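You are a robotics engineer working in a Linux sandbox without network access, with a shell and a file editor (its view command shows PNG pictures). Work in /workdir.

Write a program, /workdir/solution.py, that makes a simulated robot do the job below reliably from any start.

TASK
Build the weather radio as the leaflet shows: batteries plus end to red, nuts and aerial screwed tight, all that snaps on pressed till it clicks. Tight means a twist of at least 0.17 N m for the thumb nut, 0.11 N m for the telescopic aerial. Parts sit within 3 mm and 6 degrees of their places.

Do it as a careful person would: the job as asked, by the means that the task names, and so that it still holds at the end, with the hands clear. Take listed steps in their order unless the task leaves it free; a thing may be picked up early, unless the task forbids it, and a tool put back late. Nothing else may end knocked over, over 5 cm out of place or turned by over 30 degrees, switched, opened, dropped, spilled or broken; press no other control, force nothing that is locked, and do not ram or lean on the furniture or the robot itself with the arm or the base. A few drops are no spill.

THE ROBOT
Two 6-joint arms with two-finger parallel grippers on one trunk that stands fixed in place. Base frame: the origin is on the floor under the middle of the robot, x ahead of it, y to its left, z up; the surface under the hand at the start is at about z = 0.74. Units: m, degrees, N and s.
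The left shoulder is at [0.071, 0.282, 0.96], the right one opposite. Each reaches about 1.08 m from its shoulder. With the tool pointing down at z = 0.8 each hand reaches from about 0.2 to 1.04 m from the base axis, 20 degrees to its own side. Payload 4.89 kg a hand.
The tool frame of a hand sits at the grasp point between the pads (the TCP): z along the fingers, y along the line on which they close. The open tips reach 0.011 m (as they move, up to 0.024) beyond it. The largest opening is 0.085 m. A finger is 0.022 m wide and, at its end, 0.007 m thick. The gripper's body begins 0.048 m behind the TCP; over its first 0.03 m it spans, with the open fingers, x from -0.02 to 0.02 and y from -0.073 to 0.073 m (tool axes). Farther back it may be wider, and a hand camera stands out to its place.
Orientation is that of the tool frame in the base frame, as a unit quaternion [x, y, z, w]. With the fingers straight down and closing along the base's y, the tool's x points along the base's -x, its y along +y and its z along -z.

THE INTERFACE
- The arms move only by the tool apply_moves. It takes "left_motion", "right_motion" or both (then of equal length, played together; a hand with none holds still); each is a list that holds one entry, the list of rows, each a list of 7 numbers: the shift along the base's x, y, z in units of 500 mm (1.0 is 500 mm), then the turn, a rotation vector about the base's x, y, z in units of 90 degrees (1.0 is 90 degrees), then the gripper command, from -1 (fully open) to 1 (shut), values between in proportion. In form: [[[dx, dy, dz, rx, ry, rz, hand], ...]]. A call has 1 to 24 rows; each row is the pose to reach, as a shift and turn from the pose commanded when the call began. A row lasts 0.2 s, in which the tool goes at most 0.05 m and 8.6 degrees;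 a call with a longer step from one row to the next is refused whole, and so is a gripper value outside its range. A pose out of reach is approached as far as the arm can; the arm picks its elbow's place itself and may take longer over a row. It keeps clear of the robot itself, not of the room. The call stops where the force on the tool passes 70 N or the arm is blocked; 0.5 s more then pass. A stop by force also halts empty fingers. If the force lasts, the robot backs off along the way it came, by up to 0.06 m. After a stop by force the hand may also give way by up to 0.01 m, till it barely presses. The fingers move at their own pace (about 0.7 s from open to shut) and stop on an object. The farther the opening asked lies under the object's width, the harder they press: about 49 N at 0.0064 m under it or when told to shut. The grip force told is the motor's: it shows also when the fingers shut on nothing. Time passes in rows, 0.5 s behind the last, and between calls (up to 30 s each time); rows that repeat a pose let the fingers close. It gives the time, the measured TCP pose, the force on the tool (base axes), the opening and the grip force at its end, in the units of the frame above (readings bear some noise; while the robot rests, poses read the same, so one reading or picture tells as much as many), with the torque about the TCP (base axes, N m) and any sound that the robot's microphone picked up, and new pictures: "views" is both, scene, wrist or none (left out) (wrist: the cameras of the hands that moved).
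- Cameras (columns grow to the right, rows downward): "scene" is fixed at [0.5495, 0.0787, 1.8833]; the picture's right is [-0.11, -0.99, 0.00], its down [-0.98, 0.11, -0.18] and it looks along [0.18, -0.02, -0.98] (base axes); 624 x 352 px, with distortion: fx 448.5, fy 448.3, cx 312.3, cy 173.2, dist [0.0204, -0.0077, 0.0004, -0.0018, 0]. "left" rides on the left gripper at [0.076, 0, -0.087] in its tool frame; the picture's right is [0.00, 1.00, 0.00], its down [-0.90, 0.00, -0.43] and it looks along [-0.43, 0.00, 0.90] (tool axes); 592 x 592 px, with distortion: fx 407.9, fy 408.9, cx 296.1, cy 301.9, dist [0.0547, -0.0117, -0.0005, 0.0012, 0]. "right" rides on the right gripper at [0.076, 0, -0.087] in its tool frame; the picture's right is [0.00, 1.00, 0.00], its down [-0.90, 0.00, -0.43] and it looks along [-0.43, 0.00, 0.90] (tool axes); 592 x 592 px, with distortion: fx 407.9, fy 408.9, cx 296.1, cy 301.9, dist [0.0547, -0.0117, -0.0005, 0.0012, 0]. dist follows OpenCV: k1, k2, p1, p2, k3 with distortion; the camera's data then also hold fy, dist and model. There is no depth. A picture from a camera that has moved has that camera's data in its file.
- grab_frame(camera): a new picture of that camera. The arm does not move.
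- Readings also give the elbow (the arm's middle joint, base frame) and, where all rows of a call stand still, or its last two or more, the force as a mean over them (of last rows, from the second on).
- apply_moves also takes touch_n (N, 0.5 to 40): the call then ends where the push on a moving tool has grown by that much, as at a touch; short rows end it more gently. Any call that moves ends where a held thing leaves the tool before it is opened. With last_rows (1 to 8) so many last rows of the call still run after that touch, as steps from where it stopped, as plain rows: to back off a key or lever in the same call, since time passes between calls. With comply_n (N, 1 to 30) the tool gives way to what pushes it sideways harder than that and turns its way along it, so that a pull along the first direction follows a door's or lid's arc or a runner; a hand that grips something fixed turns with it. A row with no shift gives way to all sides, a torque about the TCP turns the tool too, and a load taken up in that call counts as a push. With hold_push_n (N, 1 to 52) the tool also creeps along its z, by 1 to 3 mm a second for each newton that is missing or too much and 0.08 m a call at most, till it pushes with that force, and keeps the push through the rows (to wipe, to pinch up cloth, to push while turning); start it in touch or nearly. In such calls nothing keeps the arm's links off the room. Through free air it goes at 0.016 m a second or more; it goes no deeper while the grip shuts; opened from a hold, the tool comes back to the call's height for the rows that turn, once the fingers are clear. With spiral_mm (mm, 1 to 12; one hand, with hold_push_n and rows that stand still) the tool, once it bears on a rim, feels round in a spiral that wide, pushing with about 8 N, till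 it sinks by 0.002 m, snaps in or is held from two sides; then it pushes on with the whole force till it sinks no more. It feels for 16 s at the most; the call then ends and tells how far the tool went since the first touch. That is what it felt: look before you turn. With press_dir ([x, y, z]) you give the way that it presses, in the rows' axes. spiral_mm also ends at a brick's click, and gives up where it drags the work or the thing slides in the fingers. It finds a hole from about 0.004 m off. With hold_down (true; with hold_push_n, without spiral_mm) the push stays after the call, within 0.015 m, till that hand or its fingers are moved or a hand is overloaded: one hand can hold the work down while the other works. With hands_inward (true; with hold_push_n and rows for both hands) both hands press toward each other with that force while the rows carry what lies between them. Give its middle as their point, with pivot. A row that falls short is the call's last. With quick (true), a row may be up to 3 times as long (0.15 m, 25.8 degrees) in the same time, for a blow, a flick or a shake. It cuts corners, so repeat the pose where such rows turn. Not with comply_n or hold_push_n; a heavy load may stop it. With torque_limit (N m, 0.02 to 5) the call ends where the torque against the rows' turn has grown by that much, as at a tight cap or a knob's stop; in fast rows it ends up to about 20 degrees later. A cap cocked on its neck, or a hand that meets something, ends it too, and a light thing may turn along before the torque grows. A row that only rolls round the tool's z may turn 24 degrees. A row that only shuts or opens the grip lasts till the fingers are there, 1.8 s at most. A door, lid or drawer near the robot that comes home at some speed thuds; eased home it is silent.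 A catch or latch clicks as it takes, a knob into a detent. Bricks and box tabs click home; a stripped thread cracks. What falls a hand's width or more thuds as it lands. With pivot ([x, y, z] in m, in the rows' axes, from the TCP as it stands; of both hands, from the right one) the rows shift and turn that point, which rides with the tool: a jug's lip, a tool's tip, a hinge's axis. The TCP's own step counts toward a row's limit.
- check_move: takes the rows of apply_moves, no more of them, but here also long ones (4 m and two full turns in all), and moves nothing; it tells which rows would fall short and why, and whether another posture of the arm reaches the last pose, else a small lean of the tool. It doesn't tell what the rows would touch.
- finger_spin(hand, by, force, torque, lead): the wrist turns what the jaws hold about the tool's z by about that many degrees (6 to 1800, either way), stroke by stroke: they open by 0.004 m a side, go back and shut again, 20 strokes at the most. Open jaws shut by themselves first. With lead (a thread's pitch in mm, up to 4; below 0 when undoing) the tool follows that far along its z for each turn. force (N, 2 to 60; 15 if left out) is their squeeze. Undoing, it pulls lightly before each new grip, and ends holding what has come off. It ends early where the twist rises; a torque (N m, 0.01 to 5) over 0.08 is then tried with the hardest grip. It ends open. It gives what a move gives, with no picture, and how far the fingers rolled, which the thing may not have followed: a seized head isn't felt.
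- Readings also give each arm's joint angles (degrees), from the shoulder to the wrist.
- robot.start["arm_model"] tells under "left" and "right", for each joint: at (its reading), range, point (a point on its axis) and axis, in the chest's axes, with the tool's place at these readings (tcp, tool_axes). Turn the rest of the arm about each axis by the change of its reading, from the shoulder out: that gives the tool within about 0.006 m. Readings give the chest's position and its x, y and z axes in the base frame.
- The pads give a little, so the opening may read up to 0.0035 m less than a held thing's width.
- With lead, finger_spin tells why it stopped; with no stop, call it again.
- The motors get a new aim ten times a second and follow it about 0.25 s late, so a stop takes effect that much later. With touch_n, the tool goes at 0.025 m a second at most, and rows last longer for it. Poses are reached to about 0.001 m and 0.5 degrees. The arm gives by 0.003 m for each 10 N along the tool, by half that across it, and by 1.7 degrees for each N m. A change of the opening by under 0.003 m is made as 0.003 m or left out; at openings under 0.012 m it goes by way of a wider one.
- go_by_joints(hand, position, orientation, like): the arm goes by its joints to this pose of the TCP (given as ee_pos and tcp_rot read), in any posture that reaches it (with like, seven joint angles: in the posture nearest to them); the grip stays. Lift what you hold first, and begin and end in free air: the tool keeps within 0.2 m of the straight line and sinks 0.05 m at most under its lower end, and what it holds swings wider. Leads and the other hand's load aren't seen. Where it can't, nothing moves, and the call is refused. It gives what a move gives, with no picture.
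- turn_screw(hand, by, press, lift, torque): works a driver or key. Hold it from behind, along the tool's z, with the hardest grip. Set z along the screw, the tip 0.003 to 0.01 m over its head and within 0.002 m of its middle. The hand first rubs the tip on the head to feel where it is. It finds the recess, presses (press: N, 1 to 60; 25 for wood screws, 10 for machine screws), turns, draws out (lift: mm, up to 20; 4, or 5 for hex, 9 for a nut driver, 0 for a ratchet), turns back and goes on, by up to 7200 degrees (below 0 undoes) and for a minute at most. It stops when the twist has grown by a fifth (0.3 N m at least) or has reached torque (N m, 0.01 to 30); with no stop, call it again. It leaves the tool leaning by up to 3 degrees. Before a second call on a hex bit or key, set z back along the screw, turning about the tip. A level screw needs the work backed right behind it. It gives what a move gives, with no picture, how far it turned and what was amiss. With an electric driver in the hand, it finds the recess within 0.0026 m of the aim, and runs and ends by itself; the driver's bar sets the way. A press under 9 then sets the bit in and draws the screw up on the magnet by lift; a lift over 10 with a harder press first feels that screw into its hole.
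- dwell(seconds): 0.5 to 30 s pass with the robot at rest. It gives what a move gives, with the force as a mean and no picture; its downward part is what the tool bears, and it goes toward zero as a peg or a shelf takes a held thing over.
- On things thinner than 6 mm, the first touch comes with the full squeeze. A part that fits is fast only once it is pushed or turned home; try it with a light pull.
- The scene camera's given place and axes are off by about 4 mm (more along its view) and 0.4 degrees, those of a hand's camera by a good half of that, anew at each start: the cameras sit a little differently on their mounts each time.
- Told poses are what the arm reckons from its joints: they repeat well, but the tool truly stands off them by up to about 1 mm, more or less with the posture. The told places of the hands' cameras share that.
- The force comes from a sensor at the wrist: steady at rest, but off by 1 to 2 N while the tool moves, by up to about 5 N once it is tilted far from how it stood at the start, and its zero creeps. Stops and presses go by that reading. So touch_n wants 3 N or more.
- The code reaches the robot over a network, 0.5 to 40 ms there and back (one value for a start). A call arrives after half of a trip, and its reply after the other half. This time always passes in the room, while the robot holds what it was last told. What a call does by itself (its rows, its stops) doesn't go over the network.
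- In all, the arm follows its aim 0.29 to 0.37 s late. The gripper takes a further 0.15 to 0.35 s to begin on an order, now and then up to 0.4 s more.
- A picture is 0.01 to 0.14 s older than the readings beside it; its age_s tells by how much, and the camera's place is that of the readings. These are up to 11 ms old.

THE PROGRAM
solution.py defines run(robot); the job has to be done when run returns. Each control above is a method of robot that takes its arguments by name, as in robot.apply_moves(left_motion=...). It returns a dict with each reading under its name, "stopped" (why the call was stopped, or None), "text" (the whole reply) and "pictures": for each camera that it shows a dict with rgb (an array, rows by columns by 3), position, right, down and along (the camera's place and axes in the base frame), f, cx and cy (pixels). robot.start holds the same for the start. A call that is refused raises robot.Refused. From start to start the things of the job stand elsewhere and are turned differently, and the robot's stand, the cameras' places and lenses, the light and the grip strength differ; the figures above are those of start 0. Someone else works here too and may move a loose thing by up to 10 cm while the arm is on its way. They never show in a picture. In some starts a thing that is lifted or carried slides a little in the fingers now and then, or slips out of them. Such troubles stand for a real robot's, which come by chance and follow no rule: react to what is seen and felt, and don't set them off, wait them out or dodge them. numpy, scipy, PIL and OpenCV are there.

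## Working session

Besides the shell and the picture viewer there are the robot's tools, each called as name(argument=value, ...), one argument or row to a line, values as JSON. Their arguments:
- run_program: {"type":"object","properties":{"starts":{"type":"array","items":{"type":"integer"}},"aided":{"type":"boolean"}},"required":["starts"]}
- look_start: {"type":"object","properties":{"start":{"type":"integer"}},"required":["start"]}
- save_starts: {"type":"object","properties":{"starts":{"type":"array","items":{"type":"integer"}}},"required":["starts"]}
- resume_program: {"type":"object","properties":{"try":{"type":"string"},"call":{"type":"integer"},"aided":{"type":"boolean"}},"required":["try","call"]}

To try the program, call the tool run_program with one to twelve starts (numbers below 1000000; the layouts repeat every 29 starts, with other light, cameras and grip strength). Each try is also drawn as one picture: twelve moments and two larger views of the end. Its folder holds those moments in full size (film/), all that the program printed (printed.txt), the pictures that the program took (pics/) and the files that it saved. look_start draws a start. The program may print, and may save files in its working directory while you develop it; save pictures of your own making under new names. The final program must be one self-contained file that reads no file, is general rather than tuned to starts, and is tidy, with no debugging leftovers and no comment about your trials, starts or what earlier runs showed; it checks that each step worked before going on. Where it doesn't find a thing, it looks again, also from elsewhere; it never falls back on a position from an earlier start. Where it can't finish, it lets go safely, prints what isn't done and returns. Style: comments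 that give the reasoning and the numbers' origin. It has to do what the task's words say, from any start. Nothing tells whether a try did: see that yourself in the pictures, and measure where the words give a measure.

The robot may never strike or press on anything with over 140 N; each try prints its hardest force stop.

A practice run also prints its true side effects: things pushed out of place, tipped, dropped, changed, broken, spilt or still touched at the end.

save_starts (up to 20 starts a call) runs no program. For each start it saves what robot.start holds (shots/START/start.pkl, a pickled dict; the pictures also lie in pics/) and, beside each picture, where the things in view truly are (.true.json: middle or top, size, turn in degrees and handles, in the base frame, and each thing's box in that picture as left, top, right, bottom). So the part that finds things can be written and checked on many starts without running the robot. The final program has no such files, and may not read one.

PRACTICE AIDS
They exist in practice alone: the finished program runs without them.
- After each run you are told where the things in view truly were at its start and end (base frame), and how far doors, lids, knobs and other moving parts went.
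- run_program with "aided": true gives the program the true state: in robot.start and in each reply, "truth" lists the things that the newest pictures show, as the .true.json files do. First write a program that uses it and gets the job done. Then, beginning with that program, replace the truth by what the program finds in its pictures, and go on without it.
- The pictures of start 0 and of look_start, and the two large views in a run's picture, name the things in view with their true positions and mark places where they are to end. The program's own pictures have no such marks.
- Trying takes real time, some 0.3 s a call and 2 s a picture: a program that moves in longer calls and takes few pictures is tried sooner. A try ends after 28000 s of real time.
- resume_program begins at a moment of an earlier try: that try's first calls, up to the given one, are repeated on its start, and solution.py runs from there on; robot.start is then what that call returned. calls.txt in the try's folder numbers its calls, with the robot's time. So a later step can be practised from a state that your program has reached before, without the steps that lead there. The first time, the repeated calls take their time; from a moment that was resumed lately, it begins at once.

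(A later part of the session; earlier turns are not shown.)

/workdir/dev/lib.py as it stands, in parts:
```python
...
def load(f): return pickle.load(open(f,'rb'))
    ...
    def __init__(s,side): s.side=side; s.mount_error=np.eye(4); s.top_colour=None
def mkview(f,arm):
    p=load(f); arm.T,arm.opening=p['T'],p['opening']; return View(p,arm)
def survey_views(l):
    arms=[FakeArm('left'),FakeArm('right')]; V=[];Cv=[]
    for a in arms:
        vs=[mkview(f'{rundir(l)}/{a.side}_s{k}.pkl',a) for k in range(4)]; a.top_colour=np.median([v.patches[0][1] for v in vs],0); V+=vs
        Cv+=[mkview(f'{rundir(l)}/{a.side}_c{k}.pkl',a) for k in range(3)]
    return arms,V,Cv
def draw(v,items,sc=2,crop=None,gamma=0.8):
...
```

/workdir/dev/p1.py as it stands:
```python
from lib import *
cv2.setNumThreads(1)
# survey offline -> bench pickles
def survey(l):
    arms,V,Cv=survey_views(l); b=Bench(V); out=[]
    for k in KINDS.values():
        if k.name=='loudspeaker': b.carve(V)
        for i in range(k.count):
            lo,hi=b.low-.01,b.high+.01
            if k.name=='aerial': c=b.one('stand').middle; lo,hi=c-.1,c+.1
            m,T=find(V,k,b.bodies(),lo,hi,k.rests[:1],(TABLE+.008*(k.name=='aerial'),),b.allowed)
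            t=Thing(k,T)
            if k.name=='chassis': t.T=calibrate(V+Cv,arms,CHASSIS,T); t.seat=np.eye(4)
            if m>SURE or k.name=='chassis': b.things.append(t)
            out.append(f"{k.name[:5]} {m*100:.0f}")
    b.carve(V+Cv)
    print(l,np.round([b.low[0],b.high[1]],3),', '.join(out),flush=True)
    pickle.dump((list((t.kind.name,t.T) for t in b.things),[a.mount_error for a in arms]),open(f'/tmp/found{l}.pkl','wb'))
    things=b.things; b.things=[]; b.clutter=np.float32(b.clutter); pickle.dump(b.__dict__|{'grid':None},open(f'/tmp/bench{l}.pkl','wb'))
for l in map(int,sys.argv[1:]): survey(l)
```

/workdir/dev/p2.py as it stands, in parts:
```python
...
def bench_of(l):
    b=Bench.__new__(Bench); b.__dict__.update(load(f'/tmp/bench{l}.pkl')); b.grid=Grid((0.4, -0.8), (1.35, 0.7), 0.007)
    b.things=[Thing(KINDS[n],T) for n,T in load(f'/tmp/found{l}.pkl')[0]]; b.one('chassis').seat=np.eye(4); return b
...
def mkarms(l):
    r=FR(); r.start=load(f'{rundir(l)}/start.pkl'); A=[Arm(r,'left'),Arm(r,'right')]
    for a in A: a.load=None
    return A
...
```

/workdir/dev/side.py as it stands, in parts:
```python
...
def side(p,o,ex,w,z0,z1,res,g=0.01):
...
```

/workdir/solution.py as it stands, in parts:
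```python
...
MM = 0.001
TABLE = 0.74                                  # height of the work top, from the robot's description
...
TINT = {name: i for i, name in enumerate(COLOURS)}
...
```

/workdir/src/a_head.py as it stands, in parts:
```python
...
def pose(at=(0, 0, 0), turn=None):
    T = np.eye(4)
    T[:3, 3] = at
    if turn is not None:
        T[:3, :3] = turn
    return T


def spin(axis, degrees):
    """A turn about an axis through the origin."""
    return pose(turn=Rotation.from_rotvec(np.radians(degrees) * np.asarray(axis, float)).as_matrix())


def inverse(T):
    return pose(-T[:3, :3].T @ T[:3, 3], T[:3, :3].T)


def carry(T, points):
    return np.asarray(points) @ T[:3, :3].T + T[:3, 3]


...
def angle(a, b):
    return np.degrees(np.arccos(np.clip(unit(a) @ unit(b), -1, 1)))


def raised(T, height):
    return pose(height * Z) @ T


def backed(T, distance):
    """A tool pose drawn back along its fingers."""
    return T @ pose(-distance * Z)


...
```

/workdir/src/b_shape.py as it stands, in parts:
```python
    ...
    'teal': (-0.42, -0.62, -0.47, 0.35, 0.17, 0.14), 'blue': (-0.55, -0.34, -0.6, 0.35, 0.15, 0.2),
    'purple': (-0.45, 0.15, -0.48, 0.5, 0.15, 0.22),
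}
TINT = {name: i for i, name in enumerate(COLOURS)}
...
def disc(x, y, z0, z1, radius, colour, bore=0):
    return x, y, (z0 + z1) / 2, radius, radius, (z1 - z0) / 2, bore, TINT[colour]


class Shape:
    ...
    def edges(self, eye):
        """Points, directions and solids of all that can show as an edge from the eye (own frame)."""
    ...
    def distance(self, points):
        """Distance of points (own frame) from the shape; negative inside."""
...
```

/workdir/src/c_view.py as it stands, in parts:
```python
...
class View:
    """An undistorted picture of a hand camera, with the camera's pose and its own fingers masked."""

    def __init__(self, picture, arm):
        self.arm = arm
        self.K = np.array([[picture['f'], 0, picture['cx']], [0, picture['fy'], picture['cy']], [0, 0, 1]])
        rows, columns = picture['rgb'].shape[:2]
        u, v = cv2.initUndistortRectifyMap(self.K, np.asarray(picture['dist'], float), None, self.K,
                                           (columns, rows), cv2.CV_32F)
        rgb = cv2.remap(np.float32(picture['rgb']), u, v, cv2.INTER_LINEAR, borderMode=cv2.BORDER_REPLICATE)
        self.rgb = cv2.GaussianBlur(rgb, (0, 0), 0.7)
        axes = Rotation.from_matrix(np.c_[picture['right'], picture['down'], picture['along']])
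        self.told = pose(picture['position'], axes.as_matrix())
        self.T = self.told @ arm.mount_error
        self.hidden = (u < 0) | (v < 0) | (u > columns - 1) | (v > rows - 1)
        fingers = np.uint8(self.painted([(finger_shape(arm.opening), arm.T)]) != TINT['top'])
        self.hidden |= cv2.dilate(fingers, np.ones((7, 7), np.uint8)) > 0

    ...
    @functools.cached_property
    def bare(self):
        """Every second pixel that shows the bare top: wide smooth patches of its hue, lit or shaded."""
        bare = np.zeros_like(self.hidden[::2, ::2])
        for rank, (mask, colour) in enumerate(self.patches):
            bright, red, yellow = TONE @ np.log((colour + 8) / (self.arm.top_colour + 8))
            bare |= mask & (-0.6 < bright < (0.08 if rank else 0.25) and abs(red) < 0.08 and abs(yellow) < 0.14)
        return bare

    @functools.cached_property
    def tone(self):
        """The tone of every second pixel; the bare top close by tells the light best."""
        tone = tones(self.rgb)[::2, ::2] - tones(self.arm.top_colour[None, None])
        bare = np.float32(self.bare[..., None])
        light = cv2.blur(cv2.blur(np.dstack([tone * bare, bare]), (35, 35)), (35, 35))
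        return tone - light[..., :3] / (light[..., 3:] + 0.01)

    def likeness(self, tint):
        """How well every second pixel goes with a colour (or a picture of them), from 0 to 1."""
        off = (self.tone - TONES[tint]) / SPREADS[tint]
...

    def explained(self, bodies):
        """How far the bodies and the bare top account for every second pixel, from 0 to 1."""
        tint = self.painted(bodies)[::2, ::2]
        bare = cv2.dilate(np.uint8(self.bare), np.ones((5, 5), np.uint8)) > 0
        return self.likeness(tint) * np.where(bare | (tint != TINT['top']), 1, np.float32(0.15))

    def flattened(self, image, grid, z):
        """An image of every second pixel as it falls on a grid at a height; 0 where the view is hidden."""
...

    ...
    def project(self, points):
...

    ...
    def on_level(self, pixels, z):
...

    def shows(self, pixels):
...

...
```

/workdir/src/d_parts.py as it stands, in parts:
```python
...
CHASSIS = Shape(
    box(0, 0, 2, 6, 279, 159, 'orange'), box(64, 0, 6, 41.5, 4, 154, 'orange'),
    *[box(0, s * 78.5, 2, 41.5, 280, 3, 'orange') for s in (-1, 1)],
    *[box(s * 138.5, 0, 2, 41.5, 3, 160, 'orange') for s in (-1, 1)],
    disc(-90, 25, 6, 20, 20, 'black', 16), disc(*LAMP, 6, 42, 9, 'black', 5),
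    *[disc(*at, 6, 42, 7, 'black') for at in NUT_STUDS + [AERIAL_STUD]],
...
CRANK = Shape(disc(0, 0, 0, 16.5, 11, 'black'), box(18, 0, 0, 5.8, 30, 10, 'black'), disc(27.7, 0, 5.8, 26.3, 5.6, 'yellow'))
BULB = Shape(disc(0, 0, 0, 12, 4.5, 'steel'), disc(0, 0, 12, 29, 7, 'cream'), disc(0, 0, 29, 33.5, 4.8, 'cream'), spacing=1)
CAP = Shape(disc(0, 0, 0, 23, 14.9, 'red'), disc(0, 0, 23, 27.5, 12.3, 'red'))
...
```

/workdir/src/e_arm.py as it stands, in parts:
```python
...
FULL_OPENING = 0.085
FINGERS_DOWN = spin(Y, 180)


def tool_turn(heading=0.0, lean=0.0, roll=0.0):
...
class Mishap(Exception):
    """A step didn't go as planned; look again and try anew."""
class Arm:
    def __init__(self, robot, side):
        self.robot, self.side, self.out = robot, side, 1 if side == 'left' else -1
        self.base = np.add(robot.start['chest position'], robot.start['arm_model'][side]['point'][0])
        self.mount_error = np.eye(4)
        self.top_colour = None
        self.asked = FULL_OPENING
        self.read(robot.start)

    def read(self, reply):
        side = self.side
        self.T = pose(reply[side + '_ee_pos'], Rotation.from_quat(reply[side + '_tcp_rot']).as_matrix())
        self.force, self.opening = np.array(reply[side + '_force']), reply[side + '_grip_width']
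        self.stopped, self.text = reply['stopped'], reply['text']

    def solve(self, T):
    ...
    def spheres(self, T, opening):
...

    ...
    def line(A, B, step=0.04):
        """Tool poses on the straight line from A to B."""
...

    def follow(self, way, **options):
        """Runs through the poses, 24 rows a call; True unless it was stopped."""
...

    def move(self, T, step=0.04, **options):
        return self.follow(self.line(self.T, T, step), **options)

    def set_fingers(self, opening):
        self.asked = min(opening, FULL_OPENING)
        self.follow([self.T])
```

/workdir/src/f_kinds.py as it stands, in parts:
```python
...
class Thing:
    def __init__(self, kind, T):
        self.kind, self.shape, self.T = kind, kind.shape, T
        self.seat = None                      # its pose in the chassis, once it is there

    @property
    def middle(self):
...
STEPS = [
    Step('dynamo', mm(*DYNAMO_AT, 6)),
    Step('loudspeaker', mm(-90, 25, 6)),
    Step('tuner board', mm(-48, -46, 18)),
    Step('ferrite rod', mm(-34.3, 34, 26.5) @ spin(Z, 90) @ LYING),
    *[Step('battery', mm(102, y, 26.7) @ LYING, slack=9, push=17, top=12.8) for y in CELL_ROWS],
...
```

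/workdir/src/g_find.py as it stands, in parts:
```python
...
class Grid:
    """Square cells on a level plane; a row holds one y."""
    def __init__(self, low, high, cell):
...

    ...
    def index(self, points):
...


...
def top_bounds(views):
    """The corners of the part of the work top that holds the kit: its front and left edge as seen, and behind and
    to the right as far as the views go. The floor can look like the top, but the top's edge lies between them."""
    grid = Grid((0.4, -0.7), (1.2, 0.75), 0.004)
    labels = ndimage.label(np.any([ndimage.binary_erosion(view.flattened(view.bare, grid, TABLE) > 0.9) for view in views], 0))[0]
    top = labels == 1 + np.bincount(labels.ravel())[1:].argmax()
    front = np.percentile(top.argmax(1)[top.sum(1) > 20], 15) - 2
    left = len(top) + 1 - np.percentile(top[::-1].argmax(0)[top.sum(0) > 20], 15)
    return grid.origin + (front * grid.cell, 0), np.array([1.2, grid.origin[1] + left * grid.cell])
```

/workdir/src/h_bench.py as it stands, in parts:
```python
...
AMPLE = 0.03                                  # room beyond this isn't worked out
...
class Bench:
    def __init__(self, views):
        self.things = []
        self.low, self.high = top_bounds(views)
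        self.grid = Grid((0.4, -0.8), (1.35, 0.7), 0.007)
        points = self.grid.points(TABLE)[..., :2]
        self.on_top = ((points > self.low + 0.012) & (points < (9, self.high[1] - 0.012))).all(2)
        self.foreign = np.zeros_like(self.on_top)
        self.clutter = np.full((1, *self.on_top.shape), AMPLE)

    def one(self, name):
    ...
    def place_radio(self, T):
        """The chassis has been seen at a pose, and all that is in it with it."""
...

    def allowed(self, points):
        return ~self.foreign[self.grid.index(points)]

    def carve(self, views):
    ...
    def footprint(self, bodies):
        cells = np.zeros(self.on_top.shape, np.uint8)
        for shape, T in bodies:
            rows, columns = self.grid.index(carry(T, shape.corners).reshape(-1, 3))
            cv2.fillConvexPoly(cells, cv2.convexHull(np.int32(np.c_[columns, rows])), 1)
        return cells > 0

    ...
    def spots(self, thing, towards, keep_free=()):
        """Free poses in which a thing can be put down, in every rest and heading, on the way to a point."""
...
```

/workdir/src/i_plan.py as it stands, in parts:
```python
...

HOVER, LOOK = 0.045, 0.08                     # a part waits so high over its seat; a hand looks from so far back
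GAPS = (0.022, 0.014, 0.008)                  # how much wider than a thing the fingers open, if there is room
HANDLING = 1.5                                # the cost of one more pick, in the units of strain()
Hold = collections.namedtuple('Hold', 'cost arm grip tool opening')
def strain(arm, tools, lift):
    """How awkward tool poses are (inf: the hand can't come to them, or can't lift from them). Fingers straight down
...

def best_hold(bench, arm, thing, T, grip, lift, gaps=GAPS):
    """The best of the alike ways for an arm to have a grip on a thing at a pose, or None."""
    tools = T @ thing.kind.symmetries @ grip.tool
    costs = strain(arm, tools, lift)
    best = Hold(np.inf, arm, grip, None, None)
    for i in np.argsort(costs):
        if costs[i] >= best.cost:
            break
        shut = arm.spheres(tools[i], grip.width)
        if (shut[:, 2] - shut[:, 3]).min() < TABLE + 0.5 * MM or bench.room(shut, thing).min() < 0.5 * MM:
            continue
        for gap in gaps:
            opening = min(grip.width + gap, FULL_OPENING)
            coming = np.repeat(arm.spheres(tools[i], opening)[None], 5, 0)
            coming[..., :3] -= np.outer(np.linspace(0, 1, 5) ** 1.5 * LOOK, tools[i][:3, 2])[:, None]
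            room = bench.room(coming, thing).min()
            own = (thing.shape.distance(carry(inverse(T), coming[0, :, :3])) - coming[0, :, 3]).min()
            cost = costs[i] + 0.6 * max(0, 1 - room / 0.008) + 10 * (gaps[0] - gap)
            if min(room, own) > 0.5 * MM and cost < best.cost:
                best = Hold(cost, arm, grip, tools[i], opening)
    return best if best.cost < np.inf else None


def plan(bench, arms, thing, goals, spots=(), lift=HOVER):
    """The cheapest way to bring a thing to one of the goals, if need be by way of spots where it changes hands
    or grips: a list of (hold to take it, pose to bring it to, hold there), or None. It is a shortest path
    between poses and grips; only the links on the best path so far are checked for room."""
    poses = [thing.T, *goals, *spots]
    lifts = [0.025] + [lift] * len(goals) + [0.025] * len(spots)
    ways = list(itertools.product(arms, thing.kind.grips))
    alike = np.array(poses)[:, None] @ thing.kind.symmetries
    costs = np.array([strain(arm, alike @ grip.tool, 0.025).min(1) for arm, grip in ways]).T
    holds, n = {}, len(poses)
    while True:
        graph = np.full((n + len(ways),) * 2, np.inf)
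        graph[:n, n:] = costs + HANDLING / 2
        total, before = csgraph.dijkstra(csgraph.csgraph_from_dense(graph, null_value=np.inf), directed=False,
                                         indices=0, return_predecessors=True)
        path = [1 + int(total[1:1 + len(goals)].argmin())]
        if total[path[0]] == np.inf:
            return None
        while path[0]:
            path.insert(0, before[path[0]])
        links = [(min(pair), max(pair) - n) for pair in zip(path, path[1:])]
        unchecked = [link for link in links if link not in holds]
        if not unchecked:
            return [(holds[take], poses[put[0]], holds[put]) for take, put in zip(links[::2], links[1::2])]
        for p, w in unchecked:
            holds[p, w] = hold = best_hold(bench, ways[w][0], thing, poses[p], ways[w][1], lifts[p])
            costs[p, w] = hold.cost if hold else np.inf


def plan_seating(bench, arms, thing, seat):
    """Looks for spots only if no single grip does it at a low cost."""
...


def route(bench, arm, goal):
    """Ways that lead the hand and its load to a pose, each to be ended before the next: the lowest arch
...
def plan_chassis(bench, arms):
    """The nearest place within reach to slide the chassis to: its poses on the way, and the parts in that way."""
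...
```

View /workdir/dev/m.png

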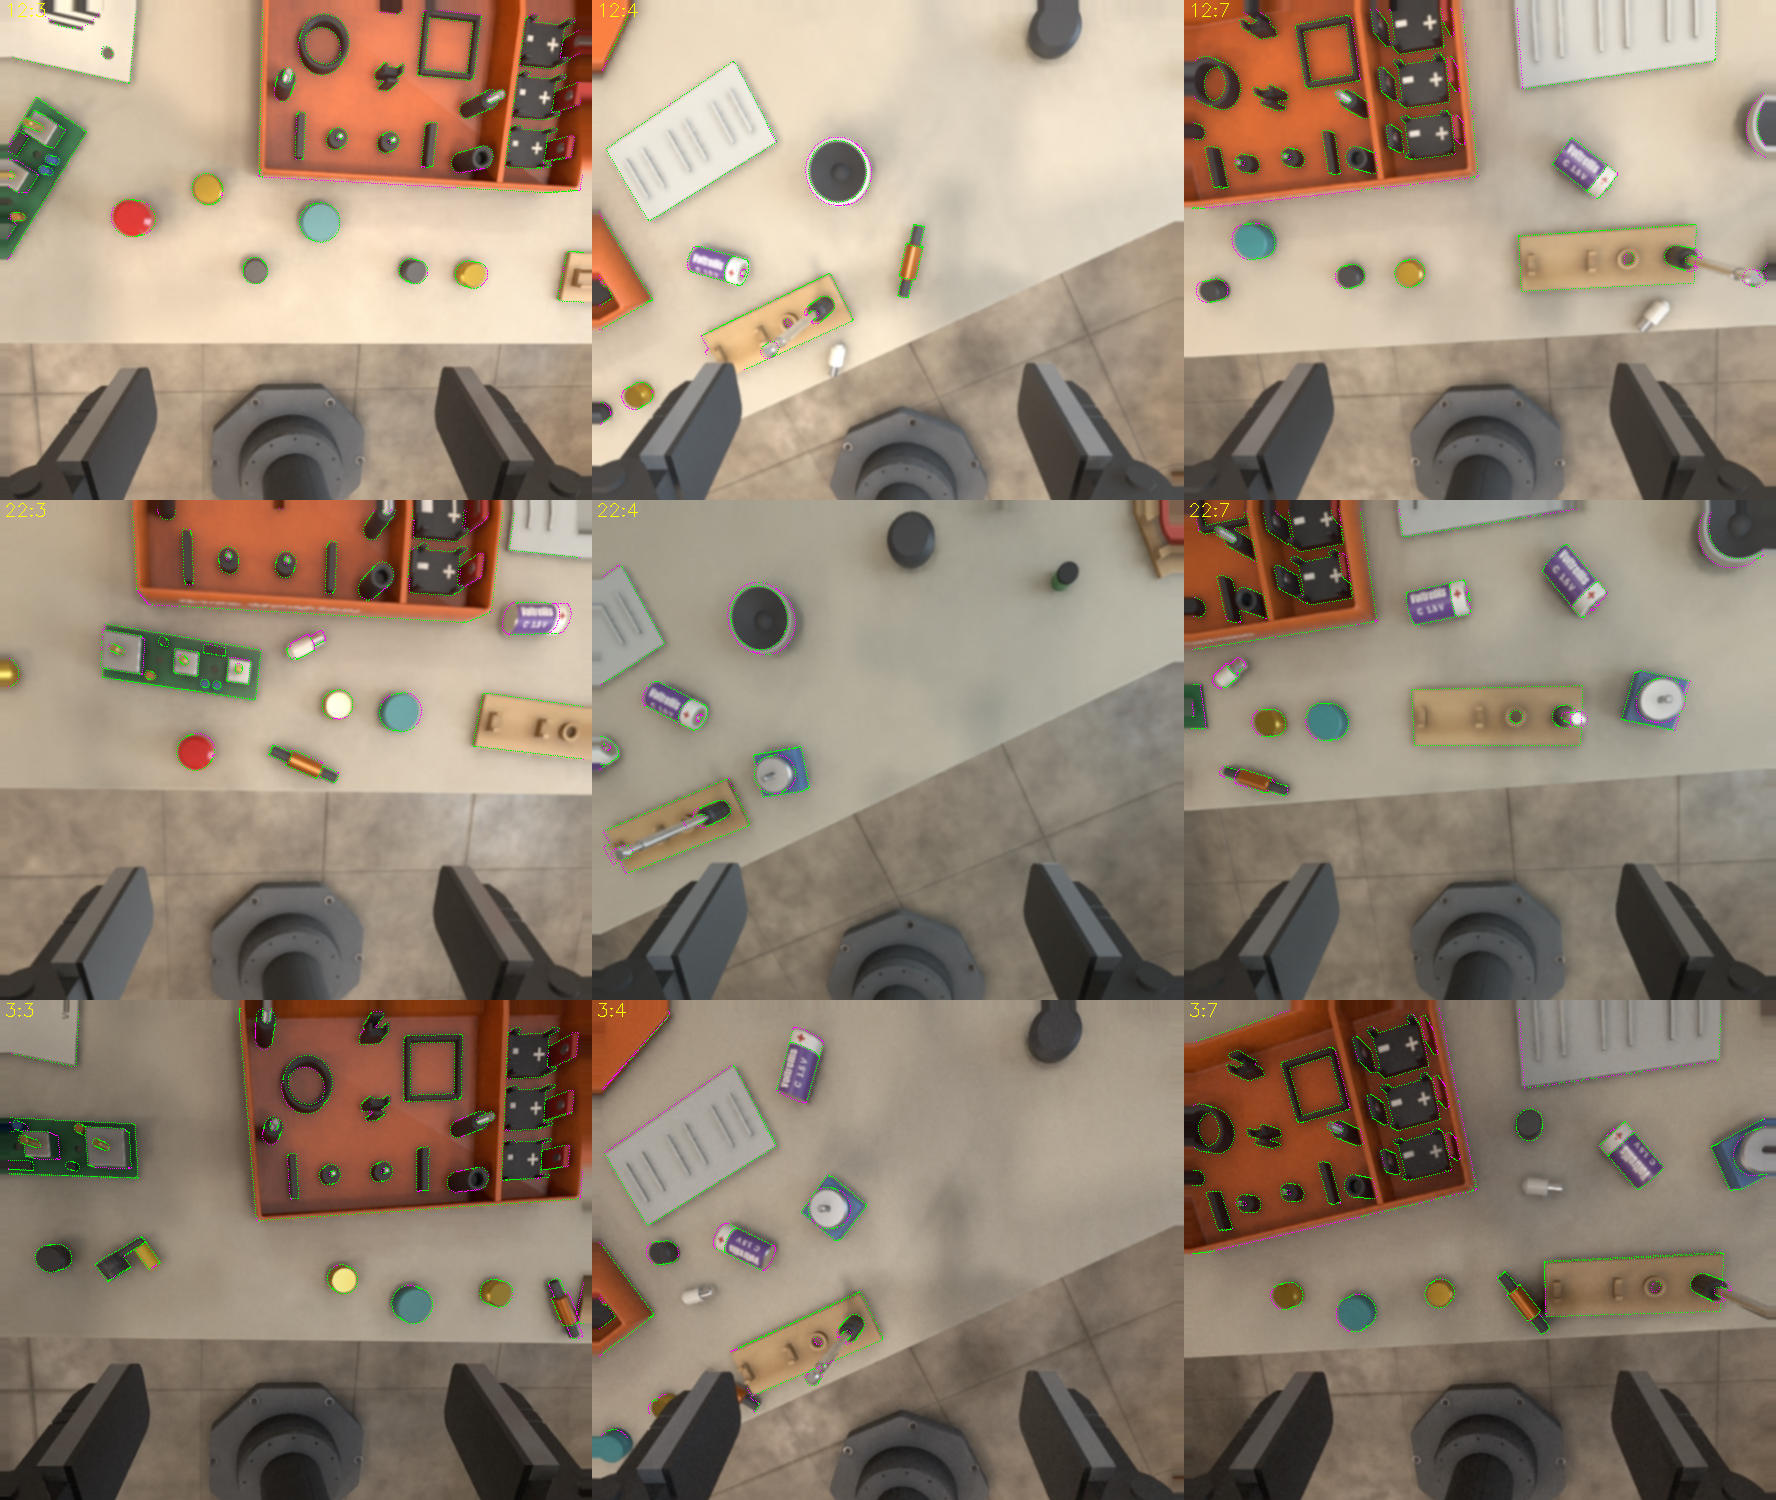

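```bash
cd /workdir && python - <<'E'
def sub(f,a,b):
    s=open(f).read(); assert a in s,(f,a); open(f,'w').write(s.replace(a,b))
f='src/c_view.py'
sub(f,'''    def __init__(self, picture, arm):
        self.arm = arm
''','''    def __init__(self, picture, arm, bench):
        self.arm, self.bench = arm, bench
''')
sub(f,'''    def bare(self):
        """Every second pixel that shows the bare top: wide smooth patches of its hue, lit or shaded."""
        bare = np.zeros_like(self.hidden[::2, ::2])
''','''    def plain(self):
        """Every second pixel that looks like the bare top: wide smooth patches of its hue, lit or shaded."""
        plain = np.zeros_like(self.hidden[::2, ::2])
''')
sub(f,'''            bare |= mask & (-0.6 < bright < (0.08 if rank else 0.25) and abs(red) < 0.08 and abs(yellow) < 0.14)
        return bare
''','''            plain |= mask & (-0.6 < bright < (0.08 if rank else 0.25) and abs(red) < 0.08 and abs(yellow) < 0.14)
        return plain

    @functools.cached_property
    def on_top(self):
        """Every second pixel that looks at the top rather than past its edges."""
        pixels = 2 * np.indices(self.plain.shape)[::-1].reshape(2, -1).T
        x, y, _ = self.on_level(pixels, TABLE).T
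        return ((x > self.bench.low[0] + 0.005) & (y < self.bench.high[1] - 0.005)).reshape(self.plain.shape)

    @property
    def bare(self):
        return self.plain & self.on_top
''')
sub(f,'''        return self.likeness(tint) * np.where(bare | (tint != TINT['top']), 1, np.float32(0.15))
''','''        known = tint != TINT['top']
        return np.where(known | self.on_top, self.likeness(tint) * np.where(bare | known, 1, np.float32(0.15)), 0.8)
''')
sub('src/g_find.py','view.flattened(view.bare, grid, TABLE) > 0.9','view.flattened(view.plain, grid, TABLE) > 0.9')
f='src/h_bench.py'
sub(f,'''    def __init__(self, views):
        self.things = []
        self.low, self.high = top_bounds(views)
        self.grid = Grid((0.4, -0.8), (1.35, 0.7), 0.007)
        points = self.grid.points(TABLE)[..., :2]
        self.on_top = ((points > self.low + 0.012) & (points < (9, self.high[1] - 0.012))).all(2)
        self.foreign = np.zeros_like(self.on_top)
        self.clutter = np.full((1, *self.on_top.shape), AMPLE)
''','''    def __init__(self):
        self.things = []
        self.grid = Grid((0.4, -0.8), (1.35, 0.7), 0.007)
        self.low = self.high = self.on_top = None
        self.foreign = np.zeros(self.grid.size[::-1], bool)
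        self.clutter = np.ones((1, *self.foreign.shape))

    def measure(self, views):
        self.low, self.high = top_bounds(views)
        points = self.grid.points(TABLE)[..., :2]
        self.on_top = ((points > self.low + 0.012) & (points < (9, self.high[1] - 0.012))).all(2)
''')
sub(f,'''    def allowed(self, points):
        return ~self.foreign[self.grid.index(points)]
''','''    def allowed(self, *but):
        """Tells for points whether a thing can lie there on the top: not in a foreign patch, nor under a large part."""
        large = [(t.shape, t.T) for t in self.things if t.kind.name in ('chassis', 'panel', 'lid') and t not in but]
        free = ~self.foreign & ~self.footprint(large)
        return lambda points: free[self.grid.index(points)]
''')
sub(f,"cells = np.zeros(self.on_top.shape, np.uint8)","cells = np.zeros(self.foreign.shape, np.uint8)")
f='dev/lib.py'
sub(f,"def mkview(f,arm):","def mkview(f,arm,b=None):")
sub(f,"return View(p,arm)","return View(p,arm,b)")
sub(f,"; V=[];Cv=[]","; V=[];Cv=[]; b=Bench()")
sub(f,".pkl',a)",".pkl',a,b)")
sub(f,"    return arms,V,Cv","    b.measure(V)\n    return arms,V,Cv")
sub('dev/p1.py',"b=Bench(V)","b=V[0].bench")
sub('dev/p1.py',"b.allowed)","b.allowed())")
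E
cd dev; export OPENBLAS_NUM_THREADS=1; (python p1.py $(seq 0 14) > /tmp/a.txt & python p1.py $(seq 15 28) > /tmp/b.txt; wait); cat /tmp/a.txt /tmp/b.txt | cut -c 1-3,17-
cat > p4.py <<'E'
from lib import *
R={0:[],1:[]}
for l in range(29):
    arms,V,Cv=survey_views(l); F,M=load(f'/tmp/found{l}.pkl')
    for a,m in zip(arms,M): a.mount_error=m
    for n,T in F:
        if n!='bulb': continue
        for v in V:
            v.T=v.told@v.arm.mount_error
            for j,pts in enumerate(([(0,y,z) for y in (-4,-2,0,2,4) for z in (15,19,23,27)],[(0,y,z) for y in (-2.5,0,2.5) for z in (3,6,9)])):
                px=v.project(carry(T,np.array(pts)*MM))
                if v.shows(px).all(): t=v.tone[np.int32(px[:,1]/2+.5),np.int32(px[:,0]/2+.5)]; R[j].append(t)
for j in R: t=np.vstack(R[j]); print(np.round(np.percentile(t,[5,16,50,84,95],axis=0),2))
E
python p4.py
```

```text
0 [chass 32, panel 66, lid 82, stand 62, tray 79, tuner 71, louds 52, dynam 66, ferri 75, batte 49, batte 49, batte 43, tunin 50, cap 65, crank 65, thumb 80, thumb 72, small 79, small 79, aeria 52, bulb 51
1 [chass 33, panel 64, lid 79, stand 55, tray 77, tuner 53, louds 56, dynam 64, ferri 57, batte 51, batte 39, batte 38, tunin 78, cap 55, crank 71, thumb 68, thumb 68, small 80, small 70, aeria 56, bulb 43
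2 [chass 34, panel 61, lid 73, stand 57, tray 76, tuner 54, louds 51, dynam 58, ferri 62, batte 53, batte 46, batte 34, tunin 73, cap 50, crank 66, thumb 69, thumb 65, small 80, small 70, aeria 60, bulb 37
3 [ass 18, panel 63, lid 69, stand 51, tray 72, tuner 53, louds 50, dynam 63, ferri 45, batte 54, batte 52, batte 50, tunin 64, cap 56, crank 72, thumb 73, thumb 62, small 84, small 77, aeria 60, bulb 35
4 [chass 46, panel 61, lid 76, stand 36, tray 30, tuner 52, louds 58, dynam 46, ferri 61, batte 53, batte 42, batte 32, tunin 66, cap 50, crank 68, thumb 72, thumb 67, small 84, small 81, aeria 47, bulb 15
5 [ass 33, panel 68, lid 79, stand 60, tray 68, tuner 59, louds 54, dynam 55, ferri 53, batte 56, batte 48, batte 37, tunin 66, cap 62, crank 72, thumb 80, thumb 68, small 82, small 72, aeria 52, bulb 35
6 [chass 33, panel 52, lid 75, stand 62, tray 62, tuner 57, louds 49, dynam 59, ferri 55, batte 65, batte 47, batte 35, tunin 66, cap 63, crank 71, thumb 66, thumb 64, small 80, small 75, aeria 62, bulb 47
7 [chass 26, panel 59, lid 66, stand 58, tray 66, tuner 62, louds 52, dynam 64, ferri 42, batte 48, batte 47, batte 33, tunin 68, cap 59, crank 64, thumb 75, thumb 64, small 78, small 67, aeria 59, bulb 32
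8 [chass 23, panel 64, lid 68, stand 62, tray 62, tuner 53, louds 43, dynam 49, ferri 71, batte 66, batte 34, batte 34, tunin 69, cap 60, crank 73, thumb 74, thumb 72, small 79, small 74, aeria 43, bulb 33
9 [chass 25, panel 61, lid 78, stand 60, tray 68, tuner 59, louds 52, dynam 70, ferri 70, batte 53, batte 45, batte 41, tunin 75, cap 64, crank 68, thumb 74, thumb 9, small 79, small 73, aeria 64, bulb 34
10  chass 31, panel 68, lid 73, stand 56, tray 73, tuner 55, louds 51, dynam 59, ferri 67, batte 49, batte 48, batte 45, tunin 60, cap 74, crank 69, thumb 74, thumb 69, small 80, small 72, aeria 49, bulb 48
11  chass 32, panel 63, lid 85, stand 56, tray 64, tuner 64, louds 55, dynam 49, ferri 65, batte 52, batte 50, batte 49, tunin 71, cap 61, crank 73, thumb 66, thumb 34, small 83, small 76, aeria 55, bulb 47
12  chass 26, panel 52, lid 74, stand 59, tray 77, tuner 57, louds 45, dynam 59, ferri 62, batte 59, batte 56, batte 46, tunin 65, cap 59, crank 65, thumb 83, thumb 75, small 77, small 74, aeria 58, bulb 42
13  chass 33, panel 68, lid 71, stand 59, tray 63, tuner 57, louds 49, dynam 56, ferri 44, batte 61, batte 49, batte 34, tunin 59, cap 52, crank 60, thumb 70, thumb 67, small 80, small 67, aeria 54, bulb 47
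14  chass 28, panel 65, lid 81, stand 58, tray 59, tuner 53, louds 59, dynam 62, ferri 63, batte 50, batte 42, batte 39, tunin 57, cap 58, crank 69, thumb 80, thumb 80, small 79, small 74, aeria 62, bulb 34
15  chass 36, panel 67, lid 84, stand 63, tray 71, tuner 59, louds 52, dynam 60, ferri 71, batte 54, batte 44, batte 39, tunin 74, cap 43, crank 62, thumb 80, thumb 71, small 75, small 73, aeria 48, bulb 42
16  chass 45, panel 64, lid 82, stand 65, tray 66, tuner 55, louds 54, dynam 56, ferri 44, batte 59, batte 48, batte 47, tunin 53, cap 65, crank 66, thumb 72, thumb 63, small 82, small 70, aeria 52, bulb 29
17  chass 37, panel 52, lid 75, stand 57, tray 77, tuner 52, louds 55, dynam 56, ferri 53, batte 58, batte 51, batte 42, tunin 61, cap 54, crank 58, thumb 69, thumb 53, small 64, small 64, aeria 55, bulb 39
18  chass 44, panel 66, lid 79, stand 63, tray 71, tuner 58, louds 53, dynam 60, ferri 73, batte 58, batte 58, batte 47, tunin 75, cap 41, crank 67, thumb 71, thumb 69, small 78, small 74, aeria 61, bulb 37
19  chass 45, panel 64, lid 75, stand 62, tray 64, tuner 67, louds 47, dynam 55, ferri 47, batte 55, batte 53, batte 32, tunin 63, cap 65, crank 51, thumb 79, thumb 69, small 76, small 69, aeria 46, bulb 48
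20  chass 45, panel 69, lid 83, stand 52, tray 76, tuner 61, louds 49, dynam 63, ferri 60, batte 54, batte 54, batte 52, tunin 72, cap 72, crank 81, thumb 80, thumb 68, small 86, small 80, aeria 58, bulb 43
21  chass 37, panel 65, lid 78, stand 57, tray 74, tuner 72, louds 53, dynam 58, ferri 71, batte 56, batte 47, batte 46, tunin 79, cap 63, crank 66, thumb 84, thumb 77, small 84, small 74, aeria 61, bulb 37
22  chass 47, panel 69, lid 71, stand 57, tray 75, tuner 54, louds 49, dynam 62, ferri 59, batte 55, batte 53, batte 51, tunin 72, cap 58, crank 67, thumb 75, thumb 64, small 83, small 68, aeria 61, bulb 28
23 hass 37, panel 62, lid 80, stand 56, tray 75, tuner 53, louds 48, dynam 62, ferri 70, batte 47, batte 45, batte 44, tunin 64, cap 50, crank 76, thumb 74, thumb 70, small 75, small 69, aeria 38, bulb 43
24  chass 35, panel 63, lid 77, stand 58, tray 66, tuner 58, louds 47, dynam 54, ferri 56, batte 47, batte 36, batte 31, tunin 66, cap 47, crank 69, thumb 70, thumb 33, small 75, small 72, aeria 61, bulb 45
25 hass 34, panel 64, lid 82, stand 59, tray 78, tuner 57, louds 51, dynam 48, ferri 61, batte 54, batte 45, batte 40, tunin 66, cap 72, crank 75, thumb 73, thumb 72, small 86, small 85, aeria 51, bulb 40
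26 hass 36, panel 68, lid 81, stand 58, tray 66, tuner 62, louds 55, dynam 59, ferri 59, batte 47, batte 39, batte 32, tunin 68, cap 66, crank 54, thumb 80, thumb 73, small 73, small 71, aeria 54, bulb 46
27 hass 29, panel 63, lid 72, stand 53, tray 67, tuner 58, louds 38, dynam 58, ferri 58, batte 54, batte 42, batte 35, tunin 66, cap 65, crank 48, thumb 74, thumb 60, small 75, small 67, aeria 56, bulb 42
28  chass 33, panel 61, lid 83, stand 58, tray 81, tuner 60, louds 53, dynam 59, ferri 55, batte 57, batte 52, batte 41, tunin 53, cap 64, crank 62, thumb 68, thumb 65, small 84, small 82, aeria 61, bulb 47
[[-0.05 -0.08 -0.16]
 [ 0.13 -0.06 -0.13]
 [ 0.26 -0.04 -0.08]
 [ 0.35 -0.01 -0.04]
 [ 0.42  0.01 -0.  ]]
[[-0.37 -0.09 -0.19]
 [-0.26 -0.07 -0.15]
 [-0.08 -0.04 -0.1 ]
 [ 0.18 -0.   -0.05]
 [ 0.34  0.03 -0.  ]]
```

```bash
cd /workdir && python - <<'E'
def sub(f,a,b):
    s=open(f).read(); assert a in s,(f,a); open(f,'w').write(s.replace(a,b))
sub('src/b_shape.py',"    'purple': (-0.45, 0.15, -0.48, 0.5, 0.15, 0.22),\n","    'purple': (-0.45, 0.15, -0.48, 0.5, 0.15, 0.22), 'glass': (0.25, -0.04, -0.08, 0.14, 0.04, 0.06),\n")
sub('src/d_parts.py',"disc(0, 0, 12, 29, 7, 'cream'), disc(0, 0, 29, 33.5, 4.8, 'cream')","disc(0, 0, 12, 29, 7, 'glass'), disc(0, 0, 29, 33.5, 4.8, 'glass')")
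f='src/e_arm.py'
sub(f,'''        self.asked = FULL_OPENING
        self.read(robot.start)
''','''        self.asked = FULL_OPENING
        self.load = self.in_hand = self.width = None            # what it holds, its pose in the tool frame, its width
        self.heard = ''
        self.home = pose((0.45, 0.45 * self.out, 1.05)) @ FINGERS_DOWN         # in front of the top, out of the way
        self.read(robot.start)
''')
sub(f,'''        self.stopped, self.text = reply['stopped'], reply['text']
''','''        self.stopped = reply['stopped']
        self.heard += ''.join(line for line in reply['text'].splitlines() if line.startswith('heard'))
        if self.load and ('left the tool' in (self.stopped or '') or self.opening < self.width / 2):
            load, self.load = self.load, None
            load.lost = True
            raise Mishap(f'the {load.kind.name} slipped out of the fingers')
        if self.load:
            self.load.T = self.T @ self.in_hand
''')
s=open(f).read(); s=s[:s.index('    def move(self')]+'''    def move(self, T, step=0.04, **options):
        return self.follow(self.line(self.T, T, step), **options)

    def set_fingers(self, opening):
        self.asked = min(opening, FULL_OPENING)
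        self.follow([self.T])

    def push(self, force, **options):
        """Bears straight down with a force for a good second."""
        self.follow([self.T] * 6, hold_push_n=force, press_dir=[0, 0, -1], **options)

    def ease(self, rest):
        """Takes back a push that has been added to the force at rest; the arm gives some 2200 N/m."""
        for _ in range(4):
            if self.force[2] - rest[2] < 2:
                break
            self.move(raised(self.T, (self.force[2] - rest[2]) / 2200))

    def let_go(self, opening):
        self.load = None
        self.set_fingers(opening)
        self.move(backed(self.T, LOOK), 0.015)

    def twirl(self, degrees, torque):
        """Screws what is between the fingers onto its stud, of 1 mm pitch. Returns how far the fingers rolled."""
        self.load = None
        reply = self.robot.finger_spin(hand=self.side, by=degrees, force=15, torque=torque, lead=1.0)
        self.read(reply)
        self.asked = self.opening
        return abs(reply['fingers rolled'])
'''
s=s.replace("FINGERS_DOWN = spin(Y, 180)\n","FINGERS_DOWN = spin(Y, 180)\nHOVER, LOOK = 0.045, 0.08                     # a part waits so high over its seat; a hand looks from so far back\n")
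open(f,'w').write(s)
f='src/i_plan.py'
sub(f,"HOVER, LOOK = 0.045, 0.08                     # a part waits so high over its seat; a hand looks from so far back\n","")
s=open(f).read(); a=s.index('def best_hold'); b=s.index('def plan(')
s=s[:a]+'''def tightness(bench, arm, thing, T, tool, width, gaps=GAPS):
    """How tight it is for a hand that comes along its fingers and shuts them on a thing at a pose, as a cost
    (inf: there is no room), and how far the fingers are best opened."""
    best = (np.inf, None)
    shut = arm.spheres(tool, width)
    if (shut[:, 2] - shut[:, 3]).min() > TABLE + 0.5 * MM and bench.room(shut, thing).min() > 0.5 * MM:
        for gap in gaps:
            opening, cost = min(width + gap, FULL_OPENING), 10 * (gaps[0] - gap)
            if cost < best[0]:
                coming = np.repeat(arm.spheres(tool, opening)[None], 5, 0)
                coming[..., :3] -= np.outer(np.linspace(0, 1, 5) ** 1.5 * LOOK, tool[:3, 2])[:, None]
                room = bench.room(coming, thing).min()
                own = (thing.shape.distance(carry(inverse(T), coming[0, :, :3])) - coming[0, :, 3]).min()
                if min(room, own) > 0.5 * MM:
                    best = min(best, (cost + 0.6 * max(0, 1 - room / 0.008), opening))
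    return best


def best_hold(bench, arm, thing, T, grip, lift, symmetries=None, gaps=GAPS):
    """The best of the alike ways for an arm to have a grip on a thing at a pose; it costs inf if there is none."""
    tools = T @ (thing.kind.symmetries if symmetries is None else symmetries) @ grip.tool
    costs = strain(arm, tools, lift)
    best = Hold(np.inf, arm, grip, None, None)
    for i in np.argsort(costs):
        if costs[i] < best.cost:
            cost, opening = tightness(bench, arm, thing, T, tools[i], grip.width, gaps)
            if costs[i] + cost < best.cost:
                best = Hold(costs[i] + cost, arm, grip, tools[i], opening)
    return best


'''+s[b:]
s=s.replace('''            holds[p, w] = hold = best_hold(bench, ways[w][0], thing, poses[p], ways[w][1], lifts[p])
            costs[p, w] = hold.cost if hold else np.inf
''','''            holds[p, w] = best_hold(bench, ways[w][0], thing, poses[p], ways[w][1], lifts[p])
            costs[p, w] = holds[p, w].cost
''')
open(f,'w').write(s)
sub('src/f_kinds.py',"        self.seat = None                      # its pose in the chassis, once it is there\n","        self.seat = None                      # its pose in the chassis, once it is there\n        self.lost = False                     # it isn't where it was last seen\n")
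E
cat > dev/p5.py <<'E'
# planner dry run
from p2 import *
def desc(h): return f"{h.arm.side[0]}{angle(h.tool[:3,2],-Z):.0f}/{h.grip.width*1000:.0f}:{h.cost:.1f}"
def goto(b,A,a,T,tag,out):
    for o in A:
        if o is not a and not np.allclose(o.T,o.home):
            if route(b,o,o.home) is None: out.append('NOPARK')
            o.T=o.home
    r=route(b,a,T)
    if r is None: out.append('NOROUTE-'+tag)
    else:
        other=A[a is A[0]]; S=other.spheres(other.home,.085)
        d=min((np.linalg.norm(a.spheres(P,.04)[-20:,None,:3]-S[None,-20:,:3],axis=2)-a.spheres(P,.04)[-20:,3:]-S[None,-20:,3]).min() for w in r for P in w[::2]) if r else 1
        if d<.05: out.append(f'NEAR{d:.2f}')
    a.T=T
def do(b,A,t,legs,out,lift):
    for k,(h,P,h2) in enumerate(legs):
        a=h.arm; a.opening=a.asked=h.opening; goto(b,A,a,backed(h.tool,LOOK),'pick',out)
        a.load,a.in_hand=t,inverse(h.grip.tool); a.opening=h.grip.width; a.asked=0; a.T=raised(h.tool,.025)
        goto(b,A,a,raised(h2.tool,lift if k==len(legs)-1 else .025),'put',out); a.load=None; t.T=P; a.T=backed(h2.tool,LOOK); a.opening=a.asked=h2.opening
for l in map(int,sys.argv[1:]):
    t0=time.time(); b=bench_of(l); A=mkarms(l); out=[]; n=0
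    for a in A: a.T=a.home
    way,bl=plan_chassis(b,A); c=b.one('chassis')
    for t in bl:
        legs=plan(b,A,t,b.spots(t,way[-1][:3,3],[(CHASSIS,T) for T in way]),lift=.025)
        out.append('clear '+t.kind.name[:5]+' '+(' '.join(desc(h)+'>'+desc(h2) for h,P,h2 in legs) if legs else 'NOPLAN'))
        if legs: do(b,A,t,legs,out,.025); n+=len(legs)
    if not np.allclose(way[0],way[-1]):
        legs=plan(b,A,c,[way[-1]],lift=.025); out.append('drag '+(' '.join(desc(h)+'>'+desc(h2) for h,P,h2 in legs) if legs else 'NOPLAN')); b.place_radio(way[-1])
    for s in STEPS:
        seat=c.T@s.seat; ts=[t for t in b.things if t.kind is s.kind and t.seat is None]
        if not ts: out.append(s.kind.name[:5]+' missing'); continue
        P=[(plan_seating(b,A,t,seat),t) for t in ts]; P=[p for p in P if p[0]]
        if not P: out.append(s.kind.name[:5]+' NOPLAN'); t=ts[0]
        else:
            legs,t=min(P,key=lambda p:sum(h.cost+h2.cost+HANDLING for h,_,h2 in p[0])); n+=len(legs)
            if len(legs)>1 or max(legs[0][0].cost,legs[0][2].cost)>.55: out.append(s.kind.name[:5]+' '+' '.join(desc(h)+'>'+desc(h2) for h,P,h2 in legs))
            do(b,A,t,legs,out,HOVER)
        t.seat=s.seat; t.T=seat
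    print(l,f'{time.time()-t0:.0f}s n={n} |',' | '.join(out),flush=True)
E
cd dev; export OPENBLAS_NUM_THREADS=1; (python p1.py $(seq 0 14) > /tmp/a.txt & python p1.py $(seq 15 28) > /tmp/b.txt; wait); cat /tmp/a.txt /tmp/b.txt | grep -o 'bulb.*' | tr '\n' ' '; timeout 400 python p5.py 0 1 2
```

```text
bulb 52 bulb 45 bulb 37 bulb 36 bulb 31 bulb 37 bulb 52 bulb 35 bulb 35 bulb 37 bulb 48 bulb 48 bulb 44 bulb 47 bulb 36 bulb 43 bulb 30 bulb 42 bulb 39 bulb 50 bulb 42 bulb 39 bulb 29 bulb 43 bulb 44 bulb 40 bulb 45 bulb 42 bulb 47 0 9s n=20 | ferri r15/16:0.1>r15/16:0.6 | batte r0/25:0.0>r0/25:0.6 | batte l15/50:0.1>l0/50:0.0 r0/25:0.0>r0/25:0.6 | crank l45/44:1.3>l45/44:1.3 l0/22:0.0>l0/22:0.0 | bulb r45/14:1.8>r45/14:1.3
1 10s n=24 | clear ferri l0/66:0.0>l0/66:0.0 | clear batte l0/25:0.0>l0/25:0.0 | clear thumb l0/25:0.0>l0/25:0.0 | drag l0/3:0.0>l0/3:0.0 | dynam r15/40:0.1>r15/40:0.8 | batte l0/25:0.0>l0/25:0.6 | batte r0/50:0.0>r0/50:0.0 l0/25:0.0>l0/25:0.6 | lid r30/50:0.6>r30/50:0.6 l0/10:0.0>l0/10:0.0 | crank l45/44:1.3>l45/44:1.3 | bulb r0/14:0.0>r0/14:0.0 l45/14:1.3>l45/14:1.5
2 8s n=21 | clear tunin l0/34:0.0>l0/34:0.0 | clear bulb r0/34:0.0>r0/34:0.0 | drag l0/3:0.0>l0/3:0.0 | ferri r15/16:0.1>r15/16:0.7 | batte r0/25:0.0>r0/25:0.6 | batte r30/25:0.7>r30/25:0.6 r0/25:0.0>r0/25:0.7 | lid NOPLAN | thumb l30/25:0.6>l30/25:0.6 | crank l45/44:1.3>l45/44:1.3 l0/22:0.0>l0/22:0.2 | bulb r23/14:0.3>r67/14:3.2
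```

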